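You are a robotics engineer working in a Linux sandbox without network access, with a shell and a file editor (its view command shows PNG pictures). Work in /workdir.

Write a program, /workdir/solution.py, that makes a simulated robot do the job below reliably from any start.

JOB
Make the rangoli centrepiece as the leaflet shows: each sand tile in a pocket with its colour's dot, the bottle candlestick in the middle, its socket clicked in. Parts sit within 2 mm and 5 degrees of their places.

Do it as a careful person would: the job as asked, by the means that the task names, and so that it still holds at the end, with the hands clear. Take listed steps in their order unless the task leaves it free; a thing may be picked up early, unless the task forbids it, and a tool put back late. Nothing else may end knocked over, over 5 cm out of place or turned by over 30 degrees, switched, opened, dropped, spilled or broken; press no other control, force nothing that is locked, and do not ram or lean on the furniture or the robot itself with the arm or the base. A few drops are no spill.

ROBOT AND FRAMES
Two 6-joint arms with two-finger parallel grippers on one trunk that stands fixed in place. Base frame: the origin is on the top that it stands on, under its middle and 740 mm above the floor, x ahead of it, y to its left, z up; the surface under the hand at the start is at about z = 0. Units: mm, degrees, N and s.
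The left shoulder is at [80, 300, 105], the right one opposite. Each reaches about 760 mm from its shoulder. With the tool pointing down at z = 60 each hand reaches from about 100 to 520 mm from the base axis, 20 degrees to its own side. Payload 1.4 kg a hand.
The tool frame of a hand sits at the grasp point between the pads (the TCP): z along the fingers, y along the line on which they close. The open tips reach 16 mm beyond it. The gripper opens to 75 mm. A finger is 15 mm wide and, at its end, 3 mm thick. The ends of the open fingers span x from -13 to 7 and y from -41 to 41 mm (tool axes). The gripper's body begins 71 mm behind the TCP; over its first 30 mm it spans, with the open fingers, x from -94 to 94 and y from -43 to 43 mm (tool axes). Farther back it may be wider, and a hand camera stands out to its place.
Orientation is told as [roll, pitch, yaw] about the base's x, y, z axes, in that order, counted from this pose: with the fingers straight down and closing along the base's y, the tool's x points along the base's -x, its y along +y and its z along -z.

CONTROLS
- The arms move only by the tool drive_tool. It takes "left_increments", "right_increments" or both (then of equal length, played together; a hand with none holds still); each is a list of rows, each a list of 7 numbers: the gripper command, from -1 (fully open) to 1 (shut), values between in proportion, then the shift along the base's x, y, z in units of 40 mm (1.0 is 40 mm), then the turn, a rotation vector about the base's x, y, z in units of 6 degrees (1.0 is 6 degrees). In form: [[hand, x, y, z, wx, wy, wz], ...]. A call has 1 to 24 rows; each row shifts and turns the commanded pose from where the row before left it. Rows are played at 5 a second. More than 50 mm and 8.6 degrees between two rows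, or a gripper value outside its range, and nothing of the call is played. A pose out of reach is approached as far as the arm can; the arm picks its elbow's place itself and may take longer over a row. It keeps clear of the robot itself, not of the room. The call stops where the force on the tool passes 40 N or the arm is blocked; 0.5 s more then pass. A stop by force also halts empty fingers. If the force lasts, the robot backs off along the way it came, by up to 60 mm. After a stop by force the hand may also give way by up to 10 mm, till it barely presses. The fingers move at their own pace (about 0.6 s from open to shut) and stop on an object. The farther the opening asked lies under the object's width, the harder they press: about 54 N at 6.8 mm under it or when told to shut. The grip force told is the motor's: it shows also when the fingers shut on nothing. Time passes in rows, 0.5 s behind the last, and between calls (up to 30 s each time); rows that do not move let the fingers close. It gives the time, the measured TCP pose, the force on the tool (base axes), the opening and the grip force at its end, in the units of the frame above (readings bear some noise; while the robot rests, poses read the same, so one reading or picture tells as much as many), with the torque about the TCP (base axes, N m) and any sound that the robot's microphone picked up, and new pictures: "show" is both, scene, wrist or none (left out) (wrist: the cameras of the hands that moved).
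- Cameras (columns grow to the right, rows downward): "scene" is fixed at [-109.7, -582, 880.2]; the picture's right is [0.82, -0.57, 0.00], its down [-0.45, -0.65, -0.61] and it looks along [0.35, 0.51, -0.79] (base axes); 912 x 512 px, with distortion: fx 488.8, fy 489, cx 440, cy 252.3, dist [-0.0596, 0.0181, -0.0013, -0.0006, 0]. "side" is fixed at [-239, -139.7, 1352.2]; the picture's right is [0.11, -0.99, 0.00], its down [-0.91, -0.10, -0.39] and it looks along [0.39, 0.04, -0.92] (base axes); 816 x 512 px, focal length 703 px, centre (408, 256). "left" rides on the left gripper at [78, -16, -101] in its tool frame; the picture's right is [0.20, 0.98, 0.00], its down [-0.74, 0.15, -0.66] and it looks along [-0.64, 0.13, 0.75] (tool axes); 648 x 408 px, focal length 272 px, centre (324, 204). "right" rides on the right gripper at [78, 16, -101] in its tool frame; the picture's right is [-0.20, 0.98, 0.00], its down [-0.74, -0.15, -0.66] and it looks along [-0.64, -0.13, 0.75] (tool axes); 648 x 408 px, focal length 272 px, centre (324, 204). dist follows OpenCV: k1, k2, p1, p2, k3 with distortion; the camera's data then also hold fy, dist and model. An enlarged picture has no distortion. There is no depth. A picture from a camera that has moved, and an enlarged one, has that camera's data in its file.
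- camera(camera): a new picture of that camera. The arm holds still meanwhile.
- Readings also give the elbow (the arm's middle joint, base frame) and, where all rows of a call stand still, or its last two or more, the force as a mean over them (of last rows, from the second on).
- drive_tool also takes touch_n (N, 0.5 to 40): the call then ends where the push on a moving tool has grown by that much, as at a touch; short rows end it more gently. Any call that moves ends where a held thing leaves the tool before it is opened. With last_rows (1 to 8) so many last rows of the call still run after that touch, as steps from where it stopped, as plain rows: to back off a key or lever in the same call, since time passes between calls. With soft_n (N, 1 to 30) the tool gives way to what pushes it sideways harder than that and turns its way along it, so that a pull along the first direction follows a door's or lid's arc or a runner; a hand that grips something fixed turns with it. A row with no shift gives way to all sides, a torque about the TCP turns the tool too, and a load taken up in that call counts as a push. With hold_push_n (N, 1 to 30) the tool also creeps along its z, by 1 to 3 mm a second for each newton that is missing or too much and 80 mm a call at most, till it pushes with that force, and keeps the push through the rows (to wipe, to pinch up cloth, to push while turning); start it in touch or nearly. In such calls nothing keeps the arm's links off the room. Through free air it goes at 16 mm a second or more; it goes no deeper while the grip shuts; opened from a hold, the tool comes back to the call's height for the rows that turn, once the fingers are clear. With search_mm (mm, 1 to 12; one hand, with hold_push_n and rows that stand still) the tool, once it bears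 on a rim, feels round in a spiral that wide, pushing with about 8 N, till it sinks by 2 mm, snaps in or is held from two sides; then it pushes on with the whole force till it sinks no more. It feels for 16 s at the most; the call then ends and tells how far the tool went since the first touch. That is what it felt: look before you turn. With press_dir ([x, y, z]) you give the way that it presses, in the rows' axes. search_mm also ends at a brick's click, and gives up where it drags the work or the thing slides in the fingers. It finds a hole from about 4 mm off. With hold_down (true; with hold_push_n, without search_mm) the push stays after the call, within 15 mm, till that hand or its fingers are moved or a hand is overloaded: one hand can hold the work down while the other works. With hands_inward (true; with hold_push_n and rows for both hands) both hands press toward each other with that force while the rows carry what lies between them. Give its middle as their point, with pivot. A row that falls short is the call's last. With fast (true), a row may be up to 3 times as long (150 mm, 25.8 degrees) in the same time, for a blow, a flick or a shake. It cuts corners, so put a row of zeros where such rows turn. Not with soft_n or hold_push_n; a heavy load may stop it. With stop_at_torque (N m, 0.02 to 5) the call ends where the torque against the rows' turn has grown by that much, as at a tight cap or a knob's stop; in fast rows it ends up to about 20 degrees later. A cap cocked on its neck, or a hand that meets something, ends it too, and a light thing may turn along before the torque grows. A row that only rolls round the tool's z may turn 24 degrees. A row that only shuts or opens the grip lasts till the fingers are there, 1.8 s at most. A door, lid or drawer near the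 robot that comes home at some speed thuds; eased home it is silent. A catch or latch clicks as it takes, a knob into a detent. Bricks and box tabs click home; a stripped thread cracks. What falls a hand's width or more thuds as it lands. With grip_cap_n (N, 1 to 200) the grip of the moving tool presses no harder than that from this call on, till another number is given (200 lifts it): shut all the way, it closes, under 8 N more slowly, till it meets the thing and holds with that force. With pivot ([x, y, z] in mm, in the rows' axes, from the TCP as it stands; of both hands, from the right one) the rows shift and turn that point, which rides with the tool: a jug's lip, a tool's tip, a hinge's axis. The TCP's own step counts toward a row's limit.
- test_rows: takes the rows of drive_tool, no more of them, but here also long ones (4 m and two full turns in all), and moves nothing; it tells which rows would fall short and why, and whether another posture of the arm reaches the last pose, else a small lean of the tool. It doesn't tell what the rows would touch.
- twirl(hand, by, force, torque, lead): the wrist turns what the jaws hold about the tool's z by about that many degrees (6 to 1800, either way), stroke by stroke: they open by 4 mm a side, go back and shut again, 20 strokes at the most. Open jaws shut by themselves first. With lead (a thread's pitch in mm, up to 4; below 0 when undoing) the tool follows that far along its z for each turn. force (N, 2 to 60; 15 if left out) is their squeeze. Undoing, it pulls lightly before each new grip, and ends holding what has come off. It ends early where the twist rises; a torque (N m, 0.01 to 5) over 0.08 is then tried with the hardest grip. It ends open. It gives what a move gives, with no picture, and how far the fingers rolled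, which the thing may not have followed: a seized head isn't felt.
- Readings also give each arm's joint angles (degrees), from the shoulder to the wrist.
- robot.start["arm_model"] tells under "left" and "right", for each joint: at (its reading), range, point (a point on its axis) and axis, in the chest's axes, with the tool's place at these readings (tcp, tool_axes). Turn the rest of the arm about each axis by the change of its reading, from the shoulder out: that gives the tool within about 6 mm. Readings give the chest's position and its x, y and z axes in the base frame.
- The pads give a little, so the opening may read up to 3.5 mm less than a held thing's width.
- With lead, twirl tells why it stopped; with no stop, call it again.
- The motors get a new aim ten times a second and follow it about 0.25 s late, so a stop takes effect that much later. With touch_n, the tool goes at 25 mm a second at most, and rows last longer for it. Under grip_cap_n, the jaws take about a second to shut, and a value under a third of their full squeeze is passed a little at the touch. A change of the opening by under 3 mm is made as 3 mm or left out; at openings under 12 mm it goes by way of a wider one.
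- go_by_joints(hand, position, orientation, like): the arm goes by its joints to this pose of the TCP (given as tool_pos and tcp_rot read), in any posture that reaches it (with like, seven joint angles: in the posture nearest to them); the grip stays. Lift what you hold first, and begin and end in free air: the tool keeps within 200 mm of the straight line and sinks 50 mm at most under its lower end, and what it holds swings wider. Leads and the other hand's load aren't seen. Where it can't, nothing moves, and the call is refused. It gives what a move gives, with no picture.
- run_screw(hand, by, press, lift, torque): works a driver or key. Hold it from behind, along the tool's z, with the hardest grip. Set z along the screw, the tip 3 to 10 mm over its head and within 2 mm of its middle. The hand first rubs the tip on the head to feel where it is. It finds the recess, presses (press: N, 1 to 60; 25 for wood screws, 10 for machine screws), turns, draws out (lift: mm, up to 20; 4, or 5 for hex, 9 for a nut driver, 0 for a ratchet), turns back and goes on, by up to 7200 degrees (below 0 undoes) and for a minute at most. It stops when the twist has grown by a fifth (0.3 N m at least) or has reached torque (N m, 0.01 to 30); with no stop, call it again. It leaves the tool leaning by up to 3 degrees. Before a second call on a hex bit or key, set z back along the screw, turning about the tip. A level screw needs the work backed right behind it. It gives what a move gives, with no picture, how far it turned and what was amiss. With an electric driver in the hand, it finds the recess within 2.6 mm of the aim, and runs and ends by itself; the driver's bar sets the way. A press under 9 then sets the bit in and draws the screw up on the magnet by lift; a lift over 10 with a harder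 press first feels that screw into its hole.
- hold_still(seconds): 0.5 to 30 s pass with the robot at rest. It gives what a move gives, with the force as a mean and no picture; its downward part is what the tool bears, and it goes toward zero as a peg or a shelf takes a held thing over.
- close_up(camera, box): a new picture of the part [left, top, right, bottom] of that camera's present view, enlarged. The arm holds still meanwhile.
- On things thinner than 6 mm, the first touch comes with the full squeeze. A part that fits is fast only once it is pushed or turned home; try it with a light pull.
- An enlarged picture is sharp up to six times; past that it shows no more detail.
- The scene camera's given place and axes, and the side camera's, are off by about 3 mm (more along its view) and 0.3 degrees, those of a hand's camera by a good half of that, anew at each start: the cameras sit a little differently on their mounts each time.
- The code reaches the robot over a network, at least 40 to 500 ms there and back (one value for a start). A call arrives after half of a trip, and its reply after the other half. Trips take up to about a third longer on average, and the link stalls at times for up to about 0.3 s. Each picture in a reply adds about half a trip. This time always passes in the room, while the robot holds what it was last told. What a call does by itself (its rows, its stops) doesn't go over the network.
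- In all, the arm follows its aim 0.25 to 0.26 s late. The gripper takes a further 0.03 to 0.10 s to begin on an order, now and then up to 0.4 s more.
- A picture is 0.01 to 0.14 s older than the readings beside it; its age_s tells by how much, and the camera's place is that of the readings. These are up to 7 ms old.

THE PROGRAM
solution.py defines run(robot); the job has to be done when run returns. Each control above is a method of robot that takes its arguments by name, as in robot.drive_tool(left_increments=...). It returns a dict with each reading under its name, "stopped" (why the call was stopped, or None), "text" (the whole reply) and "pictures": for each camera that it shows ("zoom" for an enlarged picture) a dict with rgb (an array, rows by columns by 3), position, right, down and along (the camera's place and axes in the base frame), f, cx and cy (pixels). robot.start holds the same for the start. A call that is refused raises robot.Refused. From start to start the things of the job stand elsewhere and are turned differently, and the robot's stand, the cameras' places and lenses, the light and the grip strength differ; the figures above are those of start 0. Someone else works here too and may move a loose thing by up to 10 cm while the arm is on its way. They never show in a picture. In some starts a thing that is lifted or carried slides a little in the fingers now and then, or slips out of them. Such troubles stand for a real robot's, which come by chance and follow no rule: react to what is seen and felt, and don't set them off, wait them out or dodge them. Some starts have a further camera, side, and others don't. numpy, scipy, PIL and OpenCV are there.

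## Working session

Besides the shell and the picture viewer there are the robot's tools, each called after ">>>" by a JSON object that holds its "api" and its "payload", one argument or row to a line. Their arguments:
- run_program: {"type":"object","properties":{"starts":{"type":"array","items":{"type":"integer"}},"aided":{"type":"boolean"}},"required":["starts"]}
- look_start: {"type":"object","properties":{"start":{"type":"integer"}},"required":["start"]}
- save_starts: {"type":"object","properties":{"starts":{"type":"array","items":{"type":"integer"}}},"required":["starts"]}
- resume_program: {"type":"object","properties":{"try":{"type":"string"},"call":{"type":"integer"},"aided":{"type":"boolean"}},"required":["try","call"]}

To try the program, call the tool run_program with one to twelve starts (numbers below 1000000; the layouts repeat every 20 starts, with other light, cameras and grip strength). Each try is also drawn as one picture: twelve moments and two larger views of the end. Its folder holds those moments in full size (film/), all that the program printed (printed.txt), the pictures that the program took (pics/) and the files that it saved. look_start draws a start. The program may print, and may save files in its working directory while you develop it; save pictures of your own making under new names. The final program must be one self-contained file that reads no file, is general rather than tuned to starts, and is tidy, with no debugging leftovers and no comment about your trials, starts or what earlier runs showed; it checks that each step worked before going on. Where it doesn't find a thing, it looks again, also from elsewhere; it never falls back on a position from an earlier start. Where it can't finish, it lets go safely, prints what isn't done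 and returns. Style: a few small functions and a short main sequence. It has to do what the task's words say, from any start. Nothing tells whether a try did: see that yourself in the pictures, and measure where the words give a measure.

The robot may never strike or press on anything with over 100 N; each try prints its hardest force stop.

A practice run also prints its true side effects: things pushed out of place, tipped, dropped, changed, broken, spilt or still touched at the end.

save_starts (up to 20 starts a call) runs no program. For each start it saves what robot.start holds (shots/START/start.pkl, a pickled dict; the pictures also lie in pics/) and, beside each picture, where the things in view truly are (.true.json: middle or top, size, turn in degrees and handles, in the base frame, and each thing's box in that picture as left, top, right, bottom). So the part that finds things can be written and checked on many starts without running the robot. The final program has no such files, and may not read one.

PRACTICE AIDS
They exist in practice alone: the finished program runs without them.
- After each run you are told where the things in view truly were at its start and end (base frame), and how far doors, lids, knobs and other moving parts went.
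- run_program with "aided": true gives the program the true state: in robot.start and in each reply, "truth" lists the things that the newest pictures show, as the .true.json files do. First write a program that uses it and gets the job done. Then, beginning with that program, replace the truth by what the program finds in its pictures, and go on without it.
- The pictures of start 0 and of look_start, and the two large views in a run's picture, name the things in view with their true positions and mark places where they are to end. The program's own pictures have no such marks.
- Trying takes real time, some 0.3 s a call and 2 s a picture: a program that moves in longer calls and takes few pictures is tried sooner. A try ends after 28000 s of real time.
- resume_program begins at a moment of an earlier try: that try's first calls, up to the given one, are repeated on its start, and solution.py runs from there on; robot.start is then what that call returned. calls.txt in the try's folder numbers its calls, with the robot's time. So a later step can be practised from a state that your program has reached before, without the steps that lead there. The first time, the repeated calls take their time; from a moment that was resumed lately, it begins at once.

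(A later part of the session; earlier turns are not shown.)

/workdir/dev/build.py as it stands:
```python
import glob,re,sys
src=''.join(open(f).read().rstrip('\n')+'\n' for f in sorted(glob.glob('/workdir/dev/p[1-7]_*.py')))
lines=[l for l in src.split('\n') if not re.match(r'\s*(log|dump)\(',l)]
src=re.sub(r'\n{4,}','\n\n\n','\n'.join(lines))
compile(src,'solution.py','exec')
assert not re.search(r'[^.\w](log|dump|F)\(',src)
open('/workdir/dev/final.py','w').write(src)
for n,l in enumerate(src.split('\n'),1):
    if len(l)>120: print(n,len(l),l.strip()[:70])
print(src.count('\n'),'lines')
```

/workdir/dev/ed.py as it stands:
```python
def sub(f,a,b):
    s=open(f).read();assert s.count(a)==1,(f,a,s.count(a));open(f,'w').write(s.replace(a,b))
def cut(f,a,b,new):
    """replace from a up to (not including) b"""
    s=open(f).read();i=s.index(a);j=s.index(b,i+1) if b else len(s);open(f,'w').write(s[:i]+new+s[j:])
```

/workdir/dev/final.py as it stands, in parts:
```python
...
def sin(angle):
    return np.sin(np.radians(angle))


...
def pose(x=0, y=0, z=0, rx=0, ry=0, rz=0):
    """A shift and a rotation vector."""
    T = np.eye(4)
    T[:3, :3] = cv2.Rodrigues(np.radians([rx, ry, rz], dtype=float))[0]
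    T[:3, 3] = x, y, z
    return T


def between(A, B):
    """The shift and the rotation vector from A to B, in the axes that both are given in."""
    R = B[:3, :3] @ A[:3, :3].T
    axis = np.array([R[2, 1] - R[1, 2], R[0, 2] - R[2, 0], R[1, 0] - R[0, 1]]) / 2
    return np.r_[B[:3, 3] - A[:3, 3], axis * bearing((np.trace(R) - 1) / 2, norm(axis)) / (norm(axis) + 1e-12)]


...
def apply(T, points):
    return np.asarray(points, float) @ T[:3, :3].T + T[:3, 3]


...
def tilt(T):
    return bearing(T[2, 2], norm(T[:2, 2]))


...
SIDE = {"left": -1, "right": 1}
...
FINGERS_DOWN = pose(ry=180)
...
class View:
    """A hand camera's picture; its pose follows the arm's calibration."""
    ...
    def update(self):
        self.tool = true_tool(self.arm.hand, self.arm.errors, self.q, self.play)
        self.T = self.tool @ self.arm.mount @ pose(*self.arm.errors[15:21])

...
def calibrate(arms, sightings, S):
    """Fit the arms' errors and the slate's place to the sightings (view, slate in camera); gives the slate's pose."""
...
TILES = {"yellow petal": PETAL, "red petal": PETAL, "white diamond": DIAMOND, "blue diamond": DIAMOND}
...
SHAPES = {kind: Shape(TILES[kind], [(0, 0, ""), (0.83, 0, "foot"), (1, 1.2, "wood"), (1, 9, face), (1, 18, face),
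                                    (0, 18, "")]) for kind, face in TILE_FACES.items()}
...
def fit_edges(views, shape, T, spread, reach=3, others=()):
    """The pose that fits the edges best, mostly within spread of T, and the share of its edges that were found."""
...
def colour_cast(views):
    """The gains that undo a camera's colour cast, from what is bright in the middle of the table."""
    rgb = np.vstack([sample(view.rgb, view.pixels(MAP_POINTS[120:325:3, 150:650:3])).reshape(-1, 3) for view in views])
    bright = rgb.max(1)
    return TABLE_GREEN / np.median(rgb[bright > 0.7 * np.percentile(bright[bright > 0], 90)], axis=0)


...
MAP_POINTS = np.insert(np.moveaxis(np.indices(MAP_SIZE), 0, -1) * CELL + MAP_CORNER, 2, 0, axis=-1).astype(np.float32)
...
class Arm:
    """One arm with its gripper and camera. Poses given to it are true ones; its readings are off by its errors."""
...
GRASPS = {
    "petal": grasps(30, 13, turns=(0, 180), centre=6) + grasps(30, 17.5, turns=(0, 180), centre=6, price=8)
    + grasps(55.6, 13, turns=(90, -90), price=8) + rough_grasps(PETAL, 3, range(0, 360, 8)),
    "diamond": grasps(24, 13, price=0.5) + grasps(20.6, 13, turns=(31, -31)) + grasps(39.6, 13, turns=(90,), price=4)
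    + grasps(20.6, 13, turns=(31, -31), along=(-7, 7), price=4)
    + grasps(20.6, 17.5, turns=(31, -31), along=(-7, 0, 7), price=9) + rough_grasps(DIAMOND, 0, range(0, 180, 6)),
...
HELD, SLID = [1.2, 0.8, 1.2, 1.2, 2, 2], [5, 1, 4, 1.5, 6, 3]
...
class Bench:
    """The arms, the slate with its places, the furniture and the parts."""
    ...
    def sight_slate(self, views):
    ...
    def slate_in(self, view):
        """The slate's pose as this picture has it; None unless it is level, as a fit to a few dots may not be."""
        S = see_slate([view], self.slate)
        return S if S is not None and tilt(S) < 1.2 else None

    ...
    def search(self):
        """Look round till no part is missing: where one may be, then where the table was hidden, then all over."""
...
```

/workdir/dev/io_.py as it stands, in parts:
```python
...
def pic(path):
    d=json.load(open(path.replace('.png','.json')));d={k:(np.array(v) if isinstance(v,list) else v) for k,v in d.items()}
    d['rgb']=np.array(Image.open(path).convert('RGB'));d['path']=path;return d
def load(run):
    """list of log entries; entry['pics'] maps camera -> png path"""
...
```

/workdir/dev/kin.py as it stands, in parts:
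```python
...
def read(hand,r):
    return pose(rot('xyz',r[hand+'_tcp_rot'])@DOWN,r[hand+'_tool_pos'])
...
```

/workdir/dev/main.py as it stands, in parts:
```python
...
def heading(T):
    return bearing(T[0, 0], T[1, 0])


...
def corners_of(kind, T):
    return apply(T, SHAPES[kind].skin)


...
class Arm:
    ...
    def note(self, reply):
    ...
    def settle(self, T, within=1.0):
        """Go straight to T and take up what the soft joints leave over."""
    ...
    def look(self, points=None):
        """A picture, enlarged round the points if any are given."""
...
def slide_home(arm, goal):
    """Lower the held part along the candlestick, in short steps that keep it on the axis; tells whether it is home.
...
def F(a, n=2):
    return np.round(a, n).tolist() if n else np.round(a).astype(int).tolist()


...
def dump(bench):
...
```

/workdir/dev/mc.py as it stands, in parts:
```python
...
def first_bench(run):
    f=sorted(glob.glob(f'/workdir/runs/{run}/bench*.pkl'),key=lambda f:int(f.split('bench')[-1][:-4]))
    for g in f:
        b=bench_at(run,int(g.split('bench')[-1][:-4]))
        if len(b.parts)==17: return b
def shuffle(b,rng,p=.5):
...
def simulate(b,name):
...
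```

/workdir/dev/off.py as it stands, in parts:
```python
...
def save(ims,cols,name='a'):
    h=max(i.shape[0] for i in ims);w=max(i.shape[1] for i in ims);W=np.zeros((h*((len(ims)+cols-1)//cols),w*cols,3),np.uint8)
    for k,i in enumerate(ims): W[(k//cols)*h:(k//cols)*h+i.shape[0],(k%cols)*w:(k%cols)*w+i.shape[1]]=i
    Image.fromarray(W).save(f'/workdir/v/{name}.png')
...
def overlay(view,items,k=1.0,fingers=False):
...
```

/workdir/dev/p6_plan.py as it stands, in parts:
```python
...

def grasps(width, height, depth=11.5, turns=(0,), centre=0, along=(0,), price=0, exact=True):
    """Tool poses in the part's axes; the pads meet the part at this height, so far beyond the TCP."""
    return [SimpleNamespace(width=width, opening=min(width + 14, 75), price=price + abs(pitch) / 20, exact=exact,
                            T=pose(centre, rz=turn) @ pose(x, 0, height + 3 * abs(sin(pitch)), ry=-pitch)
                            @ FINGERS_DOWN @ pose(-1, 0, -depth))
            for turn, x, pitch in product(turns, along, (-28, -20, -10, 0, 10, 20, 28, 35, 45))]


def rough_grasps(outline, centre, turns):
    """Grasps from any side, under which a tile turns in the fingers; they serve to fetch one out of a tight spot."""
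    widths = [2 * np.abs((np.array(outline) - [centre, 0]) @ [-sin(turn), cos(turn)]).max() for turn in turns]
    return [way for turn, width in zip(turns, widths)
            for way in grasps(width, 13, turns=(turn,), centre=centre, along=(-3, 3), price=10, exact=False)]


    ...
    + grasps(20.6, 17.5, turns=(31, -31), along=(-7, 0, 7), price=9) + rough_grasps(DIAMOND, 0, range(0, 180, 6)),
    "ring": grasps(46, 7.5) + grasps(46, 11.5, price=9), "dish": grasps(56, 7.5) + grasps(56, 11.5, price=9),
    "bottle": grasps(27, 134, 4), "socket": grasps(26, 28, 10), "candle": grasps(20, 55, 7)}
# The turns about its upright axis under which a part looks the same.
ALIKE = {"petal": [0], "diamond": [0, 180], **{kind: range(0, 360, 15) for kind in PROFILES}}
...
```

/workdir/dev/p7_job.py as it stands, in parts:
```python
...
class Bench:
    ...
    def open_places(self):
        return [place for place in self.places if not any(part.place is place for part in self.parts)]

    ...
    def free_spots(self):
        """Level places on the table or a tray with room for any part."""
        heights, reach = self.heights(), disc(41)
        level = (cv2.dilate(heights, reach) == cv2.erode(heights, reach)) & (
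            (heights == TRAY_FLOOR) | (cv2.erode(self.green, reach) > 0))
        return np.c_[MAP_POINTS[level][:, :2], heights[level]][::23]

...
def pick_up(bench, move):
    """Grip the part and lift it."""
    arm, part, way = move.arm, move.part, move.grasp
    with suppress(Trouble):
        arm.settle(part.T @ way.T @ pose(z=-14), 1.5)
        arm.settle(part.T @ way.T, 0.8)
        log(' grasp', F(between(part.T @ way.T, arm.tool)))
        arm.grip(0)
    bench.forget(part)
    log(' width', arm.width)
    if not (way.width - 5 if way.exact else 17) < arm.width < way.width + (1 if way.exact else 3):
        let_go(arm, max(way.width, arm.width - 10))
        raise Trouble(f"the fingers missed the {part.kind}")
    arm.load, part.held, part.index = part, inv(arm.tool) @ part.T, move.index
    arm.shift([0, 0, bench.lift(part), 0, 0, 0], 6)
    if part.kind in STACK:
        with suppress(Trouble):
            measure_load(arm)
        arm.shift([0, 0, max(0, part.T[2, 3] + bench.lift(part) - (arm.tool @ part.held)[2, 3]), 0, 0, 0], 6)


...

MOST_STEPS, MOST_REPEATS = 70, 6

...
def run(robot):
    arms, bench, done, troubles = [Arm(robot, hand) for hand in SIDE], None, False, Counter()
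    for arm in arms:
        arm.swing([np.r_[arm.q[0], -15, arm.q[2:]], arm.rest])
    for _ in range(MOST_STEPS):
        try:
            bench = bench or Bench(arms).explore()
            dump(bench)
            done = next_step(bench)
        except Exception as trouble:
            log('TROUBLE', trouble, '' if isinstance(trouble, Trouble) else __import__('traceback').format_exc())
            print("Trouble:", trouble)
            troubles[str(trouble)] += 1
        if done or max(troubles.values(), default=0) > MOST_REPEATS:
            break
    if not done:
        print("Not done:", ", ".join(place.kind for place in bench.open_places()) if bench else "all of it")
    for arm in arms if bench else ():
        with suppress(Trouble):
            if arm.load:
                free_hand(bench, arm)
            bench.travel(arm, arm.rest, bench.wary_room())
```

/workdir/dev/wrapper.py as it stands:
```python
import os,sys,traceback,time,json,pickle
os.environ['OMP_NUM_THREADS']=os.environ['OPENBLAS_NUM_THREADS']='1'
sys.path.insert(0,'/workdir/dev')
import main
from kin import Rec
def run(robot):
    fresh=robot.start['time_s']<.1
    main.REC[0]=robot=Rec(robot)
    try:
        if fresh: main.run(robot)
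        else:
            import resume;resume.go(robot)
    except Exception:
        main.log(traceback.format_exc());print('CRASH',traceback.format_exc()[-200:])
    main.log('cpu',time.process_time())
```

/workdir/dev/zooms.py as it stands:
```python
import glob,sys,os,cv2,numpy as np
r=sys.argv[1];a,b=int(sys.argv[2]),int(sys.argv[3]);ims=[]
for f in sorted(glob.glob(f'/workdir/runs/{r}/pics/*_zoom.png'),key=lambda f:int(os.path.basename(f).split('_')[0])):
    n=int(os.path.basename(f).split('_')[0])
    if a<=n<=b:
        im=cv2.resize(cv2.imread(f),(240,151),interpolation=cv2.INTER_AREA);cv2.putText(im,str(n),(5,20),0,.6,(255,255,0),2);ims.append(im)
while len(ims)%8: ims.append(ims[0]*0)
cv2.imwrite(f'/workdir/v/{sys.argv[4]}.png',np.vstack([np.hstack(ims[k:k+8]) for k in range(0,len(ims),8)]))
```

```bash
cd /workdir/dev; cat > t68.py <<'E'
from off import *
import pickle
def rebuild(run,s,zooms,upto):
    R=f'/workdir/runs/{run}/pics/'
    names=sorted((os.path.basename(f)[:-4] for f in glob.glob(R+'*.png')),key=lambda n:int(n.split('_')[0]))
    st=pickle.load(open(f'/workdir/shots/{s}/start.pkl','rb'))
    A={h:Arm(SimpleNamespace(start=st),h) for h in SIDE};V={};z=0;order=['left']*4+['right']*4+['left']*5+['right']*5
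    for n in names:
        k=int(n.split('_')[0]);c=n.split('_')[1]
        if k==0 or k>upto: continue
        if c=='zoom' and z<18: h=order[z];z+=1
        else: h=c if c in SIDE else last
        last=h;V[k]=View(A[h],pic(R+n+'.png'))
    for h in A: A[h].cast=A[h].gain=colour_cast([v for k,v in V.items() if k<60 and v.arm is A[h]])
    b=Bench(list(A.values()));sg=b.sight_slate([v for k,v in V.items() if k<=zooms]);b.slate=calibrate(b.arms,sg,b.slate)
    for v in V.values(): v.update()
    return b,A,V
if __name__=='__main__':
    b,A,V=rebuild('038_start4012',4012,117,580)
    for k in (526,532,536,537,538,560,561,562): V[k].width=24.5 if k>526 else 40
    print(F(V[537].q,0),F(V[537].tool,2))
    S=b.slate_in(V[537]);print('S',between(b.slate,S))
    S0=b.slate_in(V[516]);print('S ring',between(b.slate,S0))
    tool=V[536].tool
    import copy
    for pitch in range(9):
        way=GRASPS['socket'][pitch];print(pitch,round(tilt(tool@inv(way.T)),1),end='; ')
    way=min(GRASPS['socket'],key=lambda w:tilt(tool@inv(w.T)))
    ims=[]
    for k in (532,536,560):
        v=copy.copy(V[k]);v.T,v.tool=inv(v.tool)@v.T,np.eye(4)
        H,share=fit_edges([v],SHAPES['socket'],inv(way.T),HELD,6);print('\nheld',k,between(inv(way.T),H),share,'world',F(between(b.slate,V[k].tool@H)))
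        if k==536: held=H
        if k<560: ims.append(overlay(v,[(SHAPES['socket'],H)]))
    T=S@pose(z=-6);others=[(SHAPES['ring'],b.slate@pose(z=102)),(SHAPES['socket'],V[538].tool@held)]
    B,share=fit_edges([V[538]],SHAPES['bottle'],T,[3,3,2,.7,.7,.1],5,others);print('bottle',between(T,B),share,'top',apply(B,[0,0,150])-apply(T,[0,0,150]))
    ims+=[overlay(V[538],[(SHAPES['bottle'],B)]+others[1:]),overlay(V[538],[(SHAPES['bottle'],T)]+others)]
    save(ims,2)
    pickle.dump((b.slate,{h:A[h].errors for h in A}),open('c4012.pkl','wb'))
E
python t68.py
```

```text
cal 27 1.6 [1.5, 1.5, 1.6, 2.5]
[68, -7, 97, 83, 27, -95] [[0.85, -0.28, 0.45, 264.09], [-0.25, -0.96, -0.12, -106.0], [0.47, -0.01, -0.88, 221.68], [0.0, 0.0, 0.0, 1.0]]
S [-0.19  1.25 -0.15  0.06 -0.04  0.06]
S ring [ 0.67  1.37 -0.03  0.17 -0.11  0.07]
0 0.6; 1 8.1; 2 18.1; 3 28.1; 4 38.1; 5 48.1; 6 56.1; 7 63.1; 8 73.1; 
held 532 [-0.6  -0.06  0.38 -0.29 -0.06 -0.35] 0.8122270742358079 world [-148.93, -125.19, -4.75, 0.83, -0.18, 0.88]

held 536 [-1.19 -0.05  0.98 -0.33 -0.39 -0.51] 0.8362831858407079 world [-0.39, -0.1, 162.51, 0.45, -0.2, 164.83]

held 560 [-2.66 -0.38  0.47  0.01 -3.09 -0.05] 0.8590909090909091 world [-1.25, 0.17, 161.95, 4.82, -1.23, 164.55]
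bottle [-0.19  1.53 -0.32 -0.13 -0.06 -0.  ] 1.0 top [-0.34  1.87 -0.32]
```

View /workdir/v/a.png

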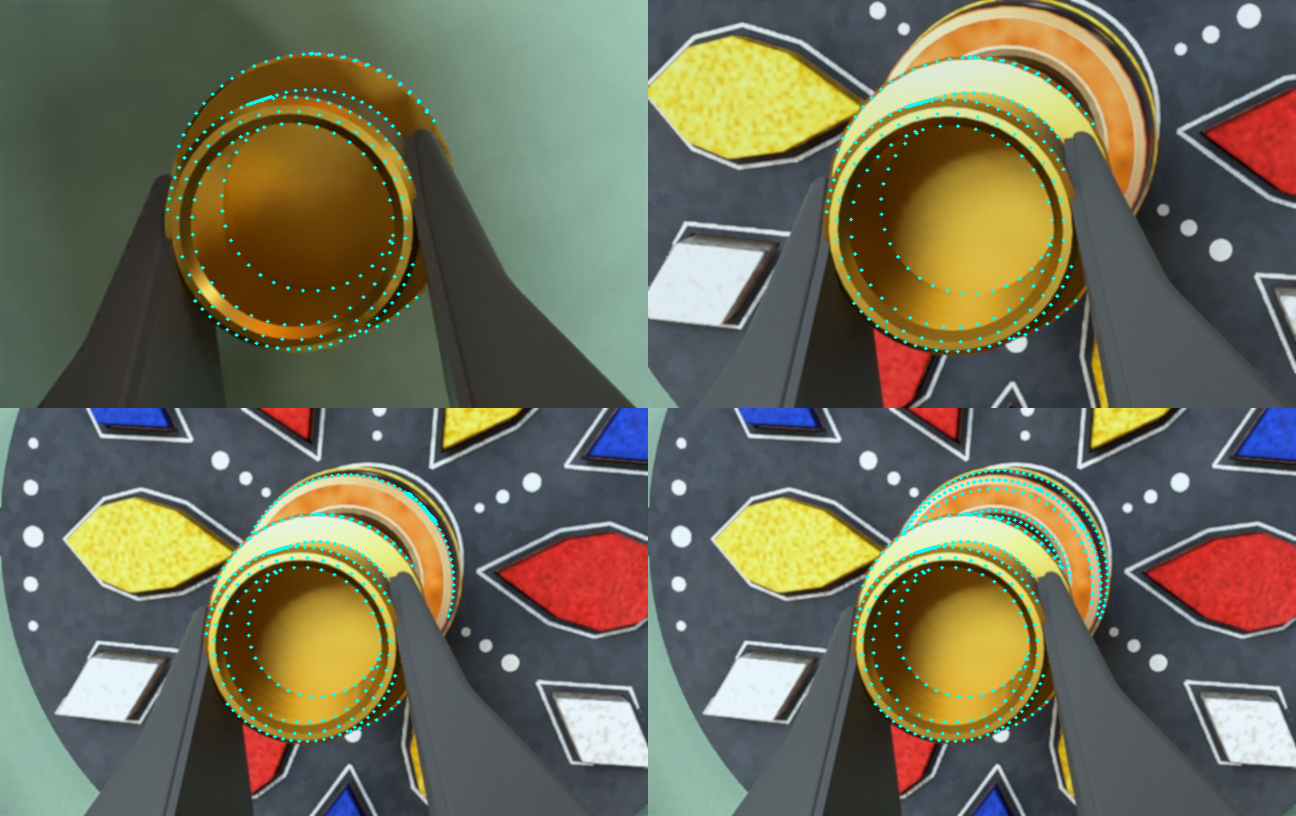

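```bash
cd /workdir/dev; python - <<'E'
import glob,re,collections,numpy as np
tab=collections.defaultdict(list)
for f in sorted(glob.glob('/workdir/runs/0[23]*/notes.txt')):
    if int(f.split('/')[-2][:3])<26: continue
    txt=open(f).read().split(' MOVE ')[1:]
    for m in txt:
        h=m.split('\n')[0];kind=h.split()[0]
        if kind not in('bottle','ring','socket','dish','candle') or 'home' not in h: continue
        idx=int(re.search(r'\] [\d.]+ (\d+) \[',h).group(1))
        over=m.count('  over ');b=re.findall(r'  bottle \[(.*?)\] ([\d.]+)',m)
        if over: tab[kind,idx].append((over,[round(float(np.hypot(*[float(x) for x in t[0].split(',')[:2]])),1) for t in b][:1]))
for k in sorted(tab): print(k,len(tab[k]),'retries',sum(o>1 for o,_ in tab[k]),'max bottle shift',max([b[0] for _,b in tab[k] if b],default=None))
E
grep -h -A32 "MOVE socket" ../runs/036_start517/notes.txt | grep "step\|over\|bottle" | cut -c1-110 | head -12
```

```text
('bottle', 4) 14 retries 0 max bottle shift None
('bottle', 5) 28 retries 0 max bottle shift None
('bottle', 6) 2 retries 1 max bottle shift None
('candle', 6) 27 retries 1 max bottle shift 2.2
('candle', 7) 16 retries 1 max bottle shift 2.1
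('dish', 5) 33 retries 4 max bottle shift 1.6
('dish', 6) 16 retries 0 max bottle shift 2.1
('dish', 7) 2 retries 0 max bottle shift 1.5
('ring', 0) 11 retries 1 max bottle shift 1.7
('ring', 4) 13 retries 0 max bottle shift 1.3
('ring', 5) 18 retries 0 max bottle shift 1.1
('ring', 6) 2 retries 0 max bottle shift 1.1
('socket', 5) 33 retries 0 max bottle shift 1.4
('socket', 6) 7 retries 0 max bottle shift 2.4
[455]  bottle [0.45, -0.61, -1.1, -0.19, 0.31, 0.0] 0.61
[460]  over [-0.3, -0.34, 15.03, -0.17, -0.01, -0.02]
[461]  step [-0.16, -0.41, 9.67, -0.09, 0.05, -0.06] [1.9, 0.1, 1.2] -0.4 
[462]  step [-0.23, -0.2, 5.14, -0.08, 0.05, -0.05] [1.3, -1.2, 1.8] 0.1 
[463]  step [0.02, -0.48, 1.55, -0.29, -0.0, -0.04] [0.3, -1.7, 3.2] 0.7 
[464]  step [0.48, -0.44, 1.19, -0.47, -0.25, 0.07] [1.1, -1.4, 7.4] 2.3 
[465]  step [0.8, -1.45, 0.89, -0.99, -0.56, -0.03] [-0.8, 2.0, 10.6] 4.0 
[466]  step [1.85, -2.67, 0.6, -1.52, -1.0, -0.07] [-0.9, 0.5, 13.7] 5.7 
[467]  step [1.23, -1.79, -0.67, -1.68, -1.12, 0.03] [-2.2, 1.1, 13.8] 6.4 snap
[489]  bottle [1.06, -0.98, -0.24, -0.22, 0.39, -0.0] 0.83
[492]  over [0.25, 0.24, 25.02, -0.01, -0.13, 0.23]
[493]  step [-0.2, -0.16, 21.11, 0.08, -0.16, 0.23] [1.9, 4.1, 3.2] 1.1 
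```

```bash
cd /workdir/dev; sed -n '481,489p' ../runs/038_start4012/calls.txt | tr '\n' ';'; cat >> t68.py <<'E'
    pickle.dump(dict(held=held,S=S,B=B),open('m4012.pkl','wb'))
E
python t68.py >/dev/null; cat > resume.py <<'E'
from main import *
import main,pickle
def go(robot):
    st=pickle.load(open('/workdir/shots/4012/start.pkl','rb'));slate,errors=pickle.load(open('/workdir/dev/c4012.pkl','rb'));M=pickle.load(open('/workdir/dev/m4012.pkl','rb'))
    arm=Arm(SimpleNamespace(start=st),'right');arm.robot=robot;arm.errors=errors['right'];arm.opening=0
    arm.note(robot.drive_tool(right_increments=[[1,0,0,0,0,0,0]]));arm.play=0
    arm.load=SimpleNamespace(kind='socket',held=M['held'])
    S=M['B']@pose(z=6) if open('/workdir/dev/mode').read().strip()=='B' else M['S']
    goal=S@pose(z=132);goal=goal@pose(rz=heading(inv(goal)@arm.tool@M['held']))
    aim=goal@inv(M['held'])
    arm.settle(pose(z=20)@aim,1.5);arm.settle(pose(z=15)@aim,.6)
    sh=arm.shift
    def shift(step,pace=12):
        sh(step,pace);arm.look(corners_of('socket',goal@pose(z=-10))*1+0) 
    arm.shift=shift
    print(slide_home(arm,goal));robot.camera(camera='scene')
E
echo B > mode; cp wrapper.py ../solution.py
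```

```text
481 1062.6 s drive_tool;482 1065.3 s drive_tool;483 1065.8 s close_up;484 1066.6 s camera;485 1067.3 s close_up;486 1069.2 s drive_tool;487 1070.8 s drive_tool;488 1072.6 s drive_tool;489 1074.4 s drive_tool;
```

>>> {"api": "resume_program", "payload": {
  "try": "038_start4012",
  "call": 485
}}

```text
start 4012: the program ran to its end; ended at 1082 s after 9 calls; force stops 0; side effects: rangoli socket is still touched; picture: runs/040_start4012/film.png
truly, at the start (base frame, mm): rangoli slate middle [275.0, -105.0, 10.0], turned -90.0 degrees; red petal tile middle [298.0, 202.0, 15.0], turned -136.0 degrees; yellow petal tile middle [149.0, 3.0, 9.0], turned -108.0 degrees; red petal tile middle [372.0, 223.0, 15.0], turned -99.0 degrees; yellow petal tile middle [237.0, 94.0, 15.0], turned 136.0 degrees; red petal tile middle [303.0, 283.0, 15.0], turned 8.0 degrees; yellow petal tile middle [392.0, 108.0, 15.0], turned -9.0 degrees; blue diamond tile middle [305.0, 99.0, 15.0], turned 30.0 degrees; white diamond tile middle [443.0, 19.0, 9.0], turned 27.0 degrees; blue diamond tile middle [430.0, 174.0, 15.0], turned -52.0 degrees; white diamond tile middle [428.0, 231.0, 15.0], turned -143.0 degrees; blue diamond tile middle [223.0, 163.0, 15.0], turned 131.0 degrees; white diamond tile middle [438.0, 285.0, 15.0], turned -92.0 degrees; striped stubby bottle middle [304.0, -336.0, 81.0], turned -84.0 degrees; orange neck ring middle [435.0, -312.0, 6.0], turned 157.0 degrees; drip dish middle [222.0, -459.0, 12.0], turned 99.0 degrees
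truly, at the end (base frame, mm): rangoli slate middle [275.0, -105.0, 10.0], turned -90.0 degrees; red petal tile middle [240.0, -44.0, 23.0], turned 120.0 degrees; yellow petal tile middle [205.0, -105.0, 23.0], turned 180.0 degrees; red petal tile middle [345.0, -105.0, 23.0], turned 0.0 degrees; yellow petal tile middle [310.0, -45.0, 23.0], turned 60.0 degrees; red petal tile middle [240.0, -166.0, 23.0], turned -120.0 degrees; yellow petal tile middle [310.0, -166.0, 23.0], turned -60.0 degrees; blue diamond tile middle [357.0, -58.0, 23.0], turned 30.0 degrees; white diamond tile middle [275.0, -9.0, 23.0], turned 90.0 degrees; blue diamond tile middle [275.0, -200.0, 23.0], turned -90.0 degrees; white diamond tile middle [358.0, -153.0, 23.0], turned 150.0 degrees; blue diamond tile middle [193.0, -58.0, 23.0], turned 150.0 degrees; white diamond tile middle [193.0, -152.0, 23.0], turned -150.0 degrees; striped stubby bottle middle [275.0, -106.0, 89.0], turned -40.0 degrees; orange neck ring middle [276.0, -106.0, 128.0], turned -158.0 degrees; drip dish middle [222.0, -459.0, 12.0], turned 99.0 degrees
CRASH ^^^^^^^^^^^^^^^^^^^^^^^^^^^^^^
  File "/workdir/dev/main.py", line 814, in look
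    lens = self.robot.start["pictures"][self.hand]
           ~~~~~~~~~~~~~~~~~~~~~~~~~~~~^^^^^^^^^^^
KeyError: 'right'
```

```bash
cd /workdir/dev; python - <<'E'
from ed import *
sub('resume.py',"arm.robot=robot;","arm.robot=SimpleNamespace(start=st,drive_tool=robot.drive_tool,camera=robot.camera,close_up=robot.close_up);")
E
```

```text
(no output)
```

>>> {"api": "resume_program", "payload": {
  "try": "038_start4012",
  "call": 485
}}

```text
start 4012: the program ran to its end; ended at 1111 s after 36 calls; force stops 0; side effects: rangoli socket is still touched; picture: runs/041_start4012/film.png
truly, at the start (base frame, mm): rangoli slate middle [275.0, -105.0, 10.0], turned -90.0 degrees; red petal tile middle [298.0, 202.0, 15.0], turned -136.0 degrees; yellow petal tile middle [149.0, 3.0, 9.0], turned -108.0 degrees; red petal tile middle [372.0, 223.0, 15.0], turned -99.0 degrees; yellow petal tile middle [237.0, 94.0, 15.0], turned 136.0 degrees; red petal tile middle [303.0, 283.0, 15.0], turned 8.0 degrees; yellow petal tile middle [392.0, 108.0, 15.0], turned -9.0 degrees; blue diamond tile middle [305.0, 99.0, 15.0], turned 30.0 degrees; white diamond tile middle [443.0, 19.0, 9.0], turned 27.0 degrees; blue diamond tile middle [430.0, 174.0, 15.0], turned -52.0 degrees; white diamond tile middle [428.0, 231.0, 15.0], turned -143.0 degrees; blue diamond tile middle [223.0, 163.0, 15.0], turned 131.0 degrees; white diamond tile middle [438.0, 285.0, 15.0], turned -92.0 degrees; striped stubby bottle middle [304.0, -336.0, 81.0], turned -84.0 degrees; orange neck ring middle [435.0, -312.0, 6.0], turned 157.0 degrees; drip dish middle [222.0, -459.0, 12.0], turned 99.0 degrees
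truly, at the end (base frame, mm): rangoli slate middle [275.0, -105.0, 10.0], turned -90.0 degrees; red petal tile middle [240.0, -44.0, 23.0], turned 120.0 degrees; yellow petal tile middle [205.0, -105.0, 23.0], turned 180.0 degrees; red petal tile middle [345.0, -105.0, 23.0], turned 0.0 degrees; yellow petal tile middle [310.0, -45.0, 23.0], turned 60.0 degrees; red petal tile middle [240.0, -166.0, 23.0], turned -120.0 degrees; yellow petal tile middle [310.0, -166.0, 23.0], turned -60.0 degrees; blue diamond tile middle [357.0, -58.0, 23.0], turned 30.0 degrees; white diamond tile middle [275.0, -9.0, 23.0], turned 90.0 degrees; blue diamond tile middle [275.0, -200.0, 23.0], turned -90.0 degrees; white diamond tile middle [358.0, -153.0, 23.0], turned 150.0 degrees; blue diamond tile middle [193.0, -58.0, 23.0], turned 150.0 degrees; white diamond tile middle [193.0, -152.0, 23.0], turned -150.0 degrees; striped stubby bottle middle [276.0, -105.0, 89.0], turned -41.0 degrees; orange neck ring middle [277.0, -105.0, 128.0], turned -159.0 degrees; drip dish middle [222.0, -459.0, 12.0], turned 99.0 degrees
False
```

```bash
cd /workdir; d=$(ls -d runs/04* | tail -1); echo $d; cut -c1-120 $d/notes.txt; python dev/zooms.py $(basename $d) 0 9999 a
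```

```text
runs/041_start4012
[5]  over [-0.08, -0.07, 15.08, 0.17, -0.13, 0.1]
[7]  step [-0.05, -0.32, 10.37, 0.17, -0.13, 0.09] [0.3, 1.0, 0.9] 0.3 
[9]  step [-0.06, -0.69, 5.58, 0.0, -0.07, 0.07] [-0.4, 0.4, 1.8] 0.5 
[11]  step [-0.33, -0.64, 0.58, -0.0, -0.07, 0.06] [1.0, 1.7, 1.0] 0.1 
[13]  step [0.06, -0.46, -0.48, -0.12, -0.14, -0.08] [0.7, 1.0, 2.2] 1.0 
[15]  step [1.84, -1.33, -1.03, -0.37, -0.78, 0.04] [1.0, 0.4, 3.8] 2.5 
[17]  step [2.39, -1.43, -1.33, -0.56, -1.49, -0.06] [0.2, 0.3, 5.9] 4.2 
[19]  step [2.58, -1.45, -1.54, -0.76, -1.97, -0.13] [0.0, -1.9, 6.9] 6.0 
[21]  step [2.65, -1.73, -1.94, -1.03, -2.42, -0.16] [-0.7, -0.9, 6.8] 7.6 
[23]  step [2.18, -1.55, -2.45, -1.22, -2.91, -0.13] [-1.7, -1.8, 7.9] 9.1 
[25]  step [1.61, -1.48, -2.93, -1.42, -3.4, -0.21] [-0.7, -1.5, 8.0] 10.6 
[27]  step [1.96, -1.92, -3.11, -1.65, -3.98, -0.28] [-1.2, -1.6, 12.3] 12.4 
[29]  step [1.83, -1.95, -3.38, -1.88, -4.56, -0.25] [-2.6, -1.3, 12.6] 14.1 
[31]  step [2.1, -1.71, -3.37, -2.15, -5.01, -0.28] [-2.9, -1.6, 14.7] 16.1 
[33]  step [2.36, -1.95, -3.63, -2.39, -5.58, -0.35] [-3.4, -1.7, 14.5] 17.9 
[35]  step [2.76, -1.97, -3.35, -2.74, -6.22, -0.48] [-3.1, -1.7, 15.9] 20.2 
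[36] cpu 1.064014474
```

```bash
cd /workdir/dev; grep -c "not found" ../runs/0[23]*/printed.txt | grep -v ":0"; python - <<'E'
from ed import *
f='p6_plan.py'
sub(f,'''price=0, exact=True):
    """Tool poses in the part's axes; the pads meet the part at this height, so far beyond the TCP."""
    return [SimpleNamespace(width=width, opening=min(width + 14, 75), price=price + abs(pitch) / 20, exact=exact,
                            T=pose(centre, rz=turn) @ pose(x, 0, height + 3 * abs(sin(pitch)), ry=-pitch)
                            @ FINGERS_DOWN @ pose(-1, 0, -depth))
''','''price=0, exact_from=-90):
    """Tool poses in the part's axes; the pads meet the part at this height, so far beyond the TCP.

    Only the exact ones, from that pitch on, serve to set it home; with the others it is fetched to a free spot.
    """
    return [SimpleNamespace(width=width, opening=min(width + 14, 75), price=price + abs(pitch) / 20,
                            T=pose(centre, rz=turn) @ pose(x, 0, height + 3 * abs(sin(pitch)), ry=-pitch)
                            @ FINGERS_DOWN @ pose(-1, 0, -depth), exact=pitch >= exact_from)
''')
sub(f,"price=10, exact=False)]","price=10, exact_from=90)]")
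sub(f,'''    "ring": grasps(46, 7.5) + grasps(46, 11.5, price=9), "dish": grasps(56, 7.5) + grasps(56, 11.5, price=9),
    "bottle": grasps(27, 134, 4), "socket": grasps(26, 28, 10), "candle": grasps(20, 55, 7)}
''','''    "ring": grasps(46, 7.5) + grasps(46, 11.5, price=9), "bottle": grasps(27, 134, 4),
    # Under a pitch of 0 these parts hide the candlestick from the camera, and a push tilts the hand.
    "dish": grasps(56, 7.5, exact_from=0) + grasps(56, 11.5, price=9, exact_from=0),
    "socket": grasps(26, 28, 10, exact_from=0), "candle": grasps(20, 55, 7, exact_from=0)}
''')
f='p7_job.py'
sub(f,"(way.width - 5 if way.exact else 17)","(way.width - 5 if way.exact else 15)")
sub(f,"            troubles[str(trouble)] += 1\n","            troubles[str(trouble).partition(\":\")[0]] += 1\n")
sub(f,"        if done or max(troubles.values(), default=0) > MOST_REPEATS:","        if done or max(troubles.values(), default=0) > MOST_REPEATS or troubles[\"not found\"] >= MOST_SEARCHES:")
sub(f,"MOST_STEPS, MOST_REPEATS = 70, 6","MOST_STEPS, MOST_REPEATS, MOST_SEARCHES = 70, 6, 3")
E
python build.py
cat > mc2.py <<'E'
"""offline: only the candlestick's parts, moved about, also near the arms' feet"""
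from mc import *
runs=sorted(r for r in os.listdir('../runs') if r[:3] in('026','027','028','032') and glob.glob(f'../runs/{r}/bench*.pkl'))
for seed in range(int(sys.argv[1]),int(sys.argv[2])):
    b=first_bench(runs[seed%len(runs)]);rng=np.random.default_rng(seed)
    if b is None: continue
    for a in b.arms:
        x,y,_=MAP_POINTS[b.table].T;a.walls=max(x.max(),680),min(y.min(),-540),max(y.max(),540)
    for part in b.parts:
        if part.kind in TILES and not part.place:
            part.place=next(p for p in b.open_places() if p.kind==part.kind);part.T=b.slate@part.place.T
    shuffle(b,rng,1)
    if seed%2:
        part=next(p for p in b.parts if p.kind==('socket','dish','candle')[seed//2%3]);S=b.free_spots();S=S[S[:,0]>110]
        part.T=pose(*S[np.argsort(norm(S[:,:2]-[60,-300],axis=1))[rng.integers(8)]]);print(part.kind,F(part.T[:3,3],0),end=' ')
    simulate(b,f'{seed}')
E
(timeout 500 python mc2.py 0 20 > m0.txt 2>&1 & timeout 500 python mc2.py 20 40 > m1.txt 2>&1; wait); cat m0.txt m1.txt | cut -c1-150
```

```text
../runs/034_start901/printed.txt:9
../runs/036_start901/printed.txt:2
../runs/038_start4012/printed.txt:11
1477 lines
0 10
socket [144, -230, 0] 1 13 so*9
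2 7
dish [152, -328, 0] 3 5 FAIL no arm can bring the dish to its place[[152, -328]]
4 8
candle [156, -296, 0] 5 13 ca~12
6 8
socket [138, -426, 0] 7 8
8 8
dish [158, -296, 0] 9 5 FAIL no arm can bring the dish to its place[[158, -296]]
10 9
candle [154, -314, 0] 11 7 FAIL no arm can bring the candle to its place[[154, -314]]
12 8
socket [144, -246, 0] 13 14 so~10
14 7
dish [160, -302, 0] 15 19 di~19
16 8
candle [182, -376, 6] 17 7
18 8
socket [150, -380, 0] 19 16 so*8
20 8
dish [162, -268, 0] 21 24 so~10 di~18
22 8
candle [154, -288, 0] 23 7 FAIL no arm can bring the candle to its place[[154, -288]]
24 14 so*7
socket [142, -350, 0] 25 13 so~12
26 7
dish [120, -440, 0] 27 15 so*8
28 9
candle [224, -382, 6] 29 9
30 7
socket [156, -300, 0] 31 12 so~12
32 9
dish [154, -264, 0] 33 22 di~18
34 9
candle [156, -280, 0] 35 14 ca*9
36 9
socket [152, -276, 0] 37 4 FAIL no arm can bring the socket to its place[[152, -276]]
38 9
dish [152, -256, 0] 39 31 ca*!9 di~17
```

```bash
cd /workdir/dev; python build.py; cp final.py ../solution.py; wc -l ../solution.py; python -m py_compile ../solution.py && echo ok; ls ../runs | tail -5
```

```text
1477 lines
1477 ../solution.py
ok
038_start7330
038_start8444
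038_start9552
040_start4012
041_start4012
```

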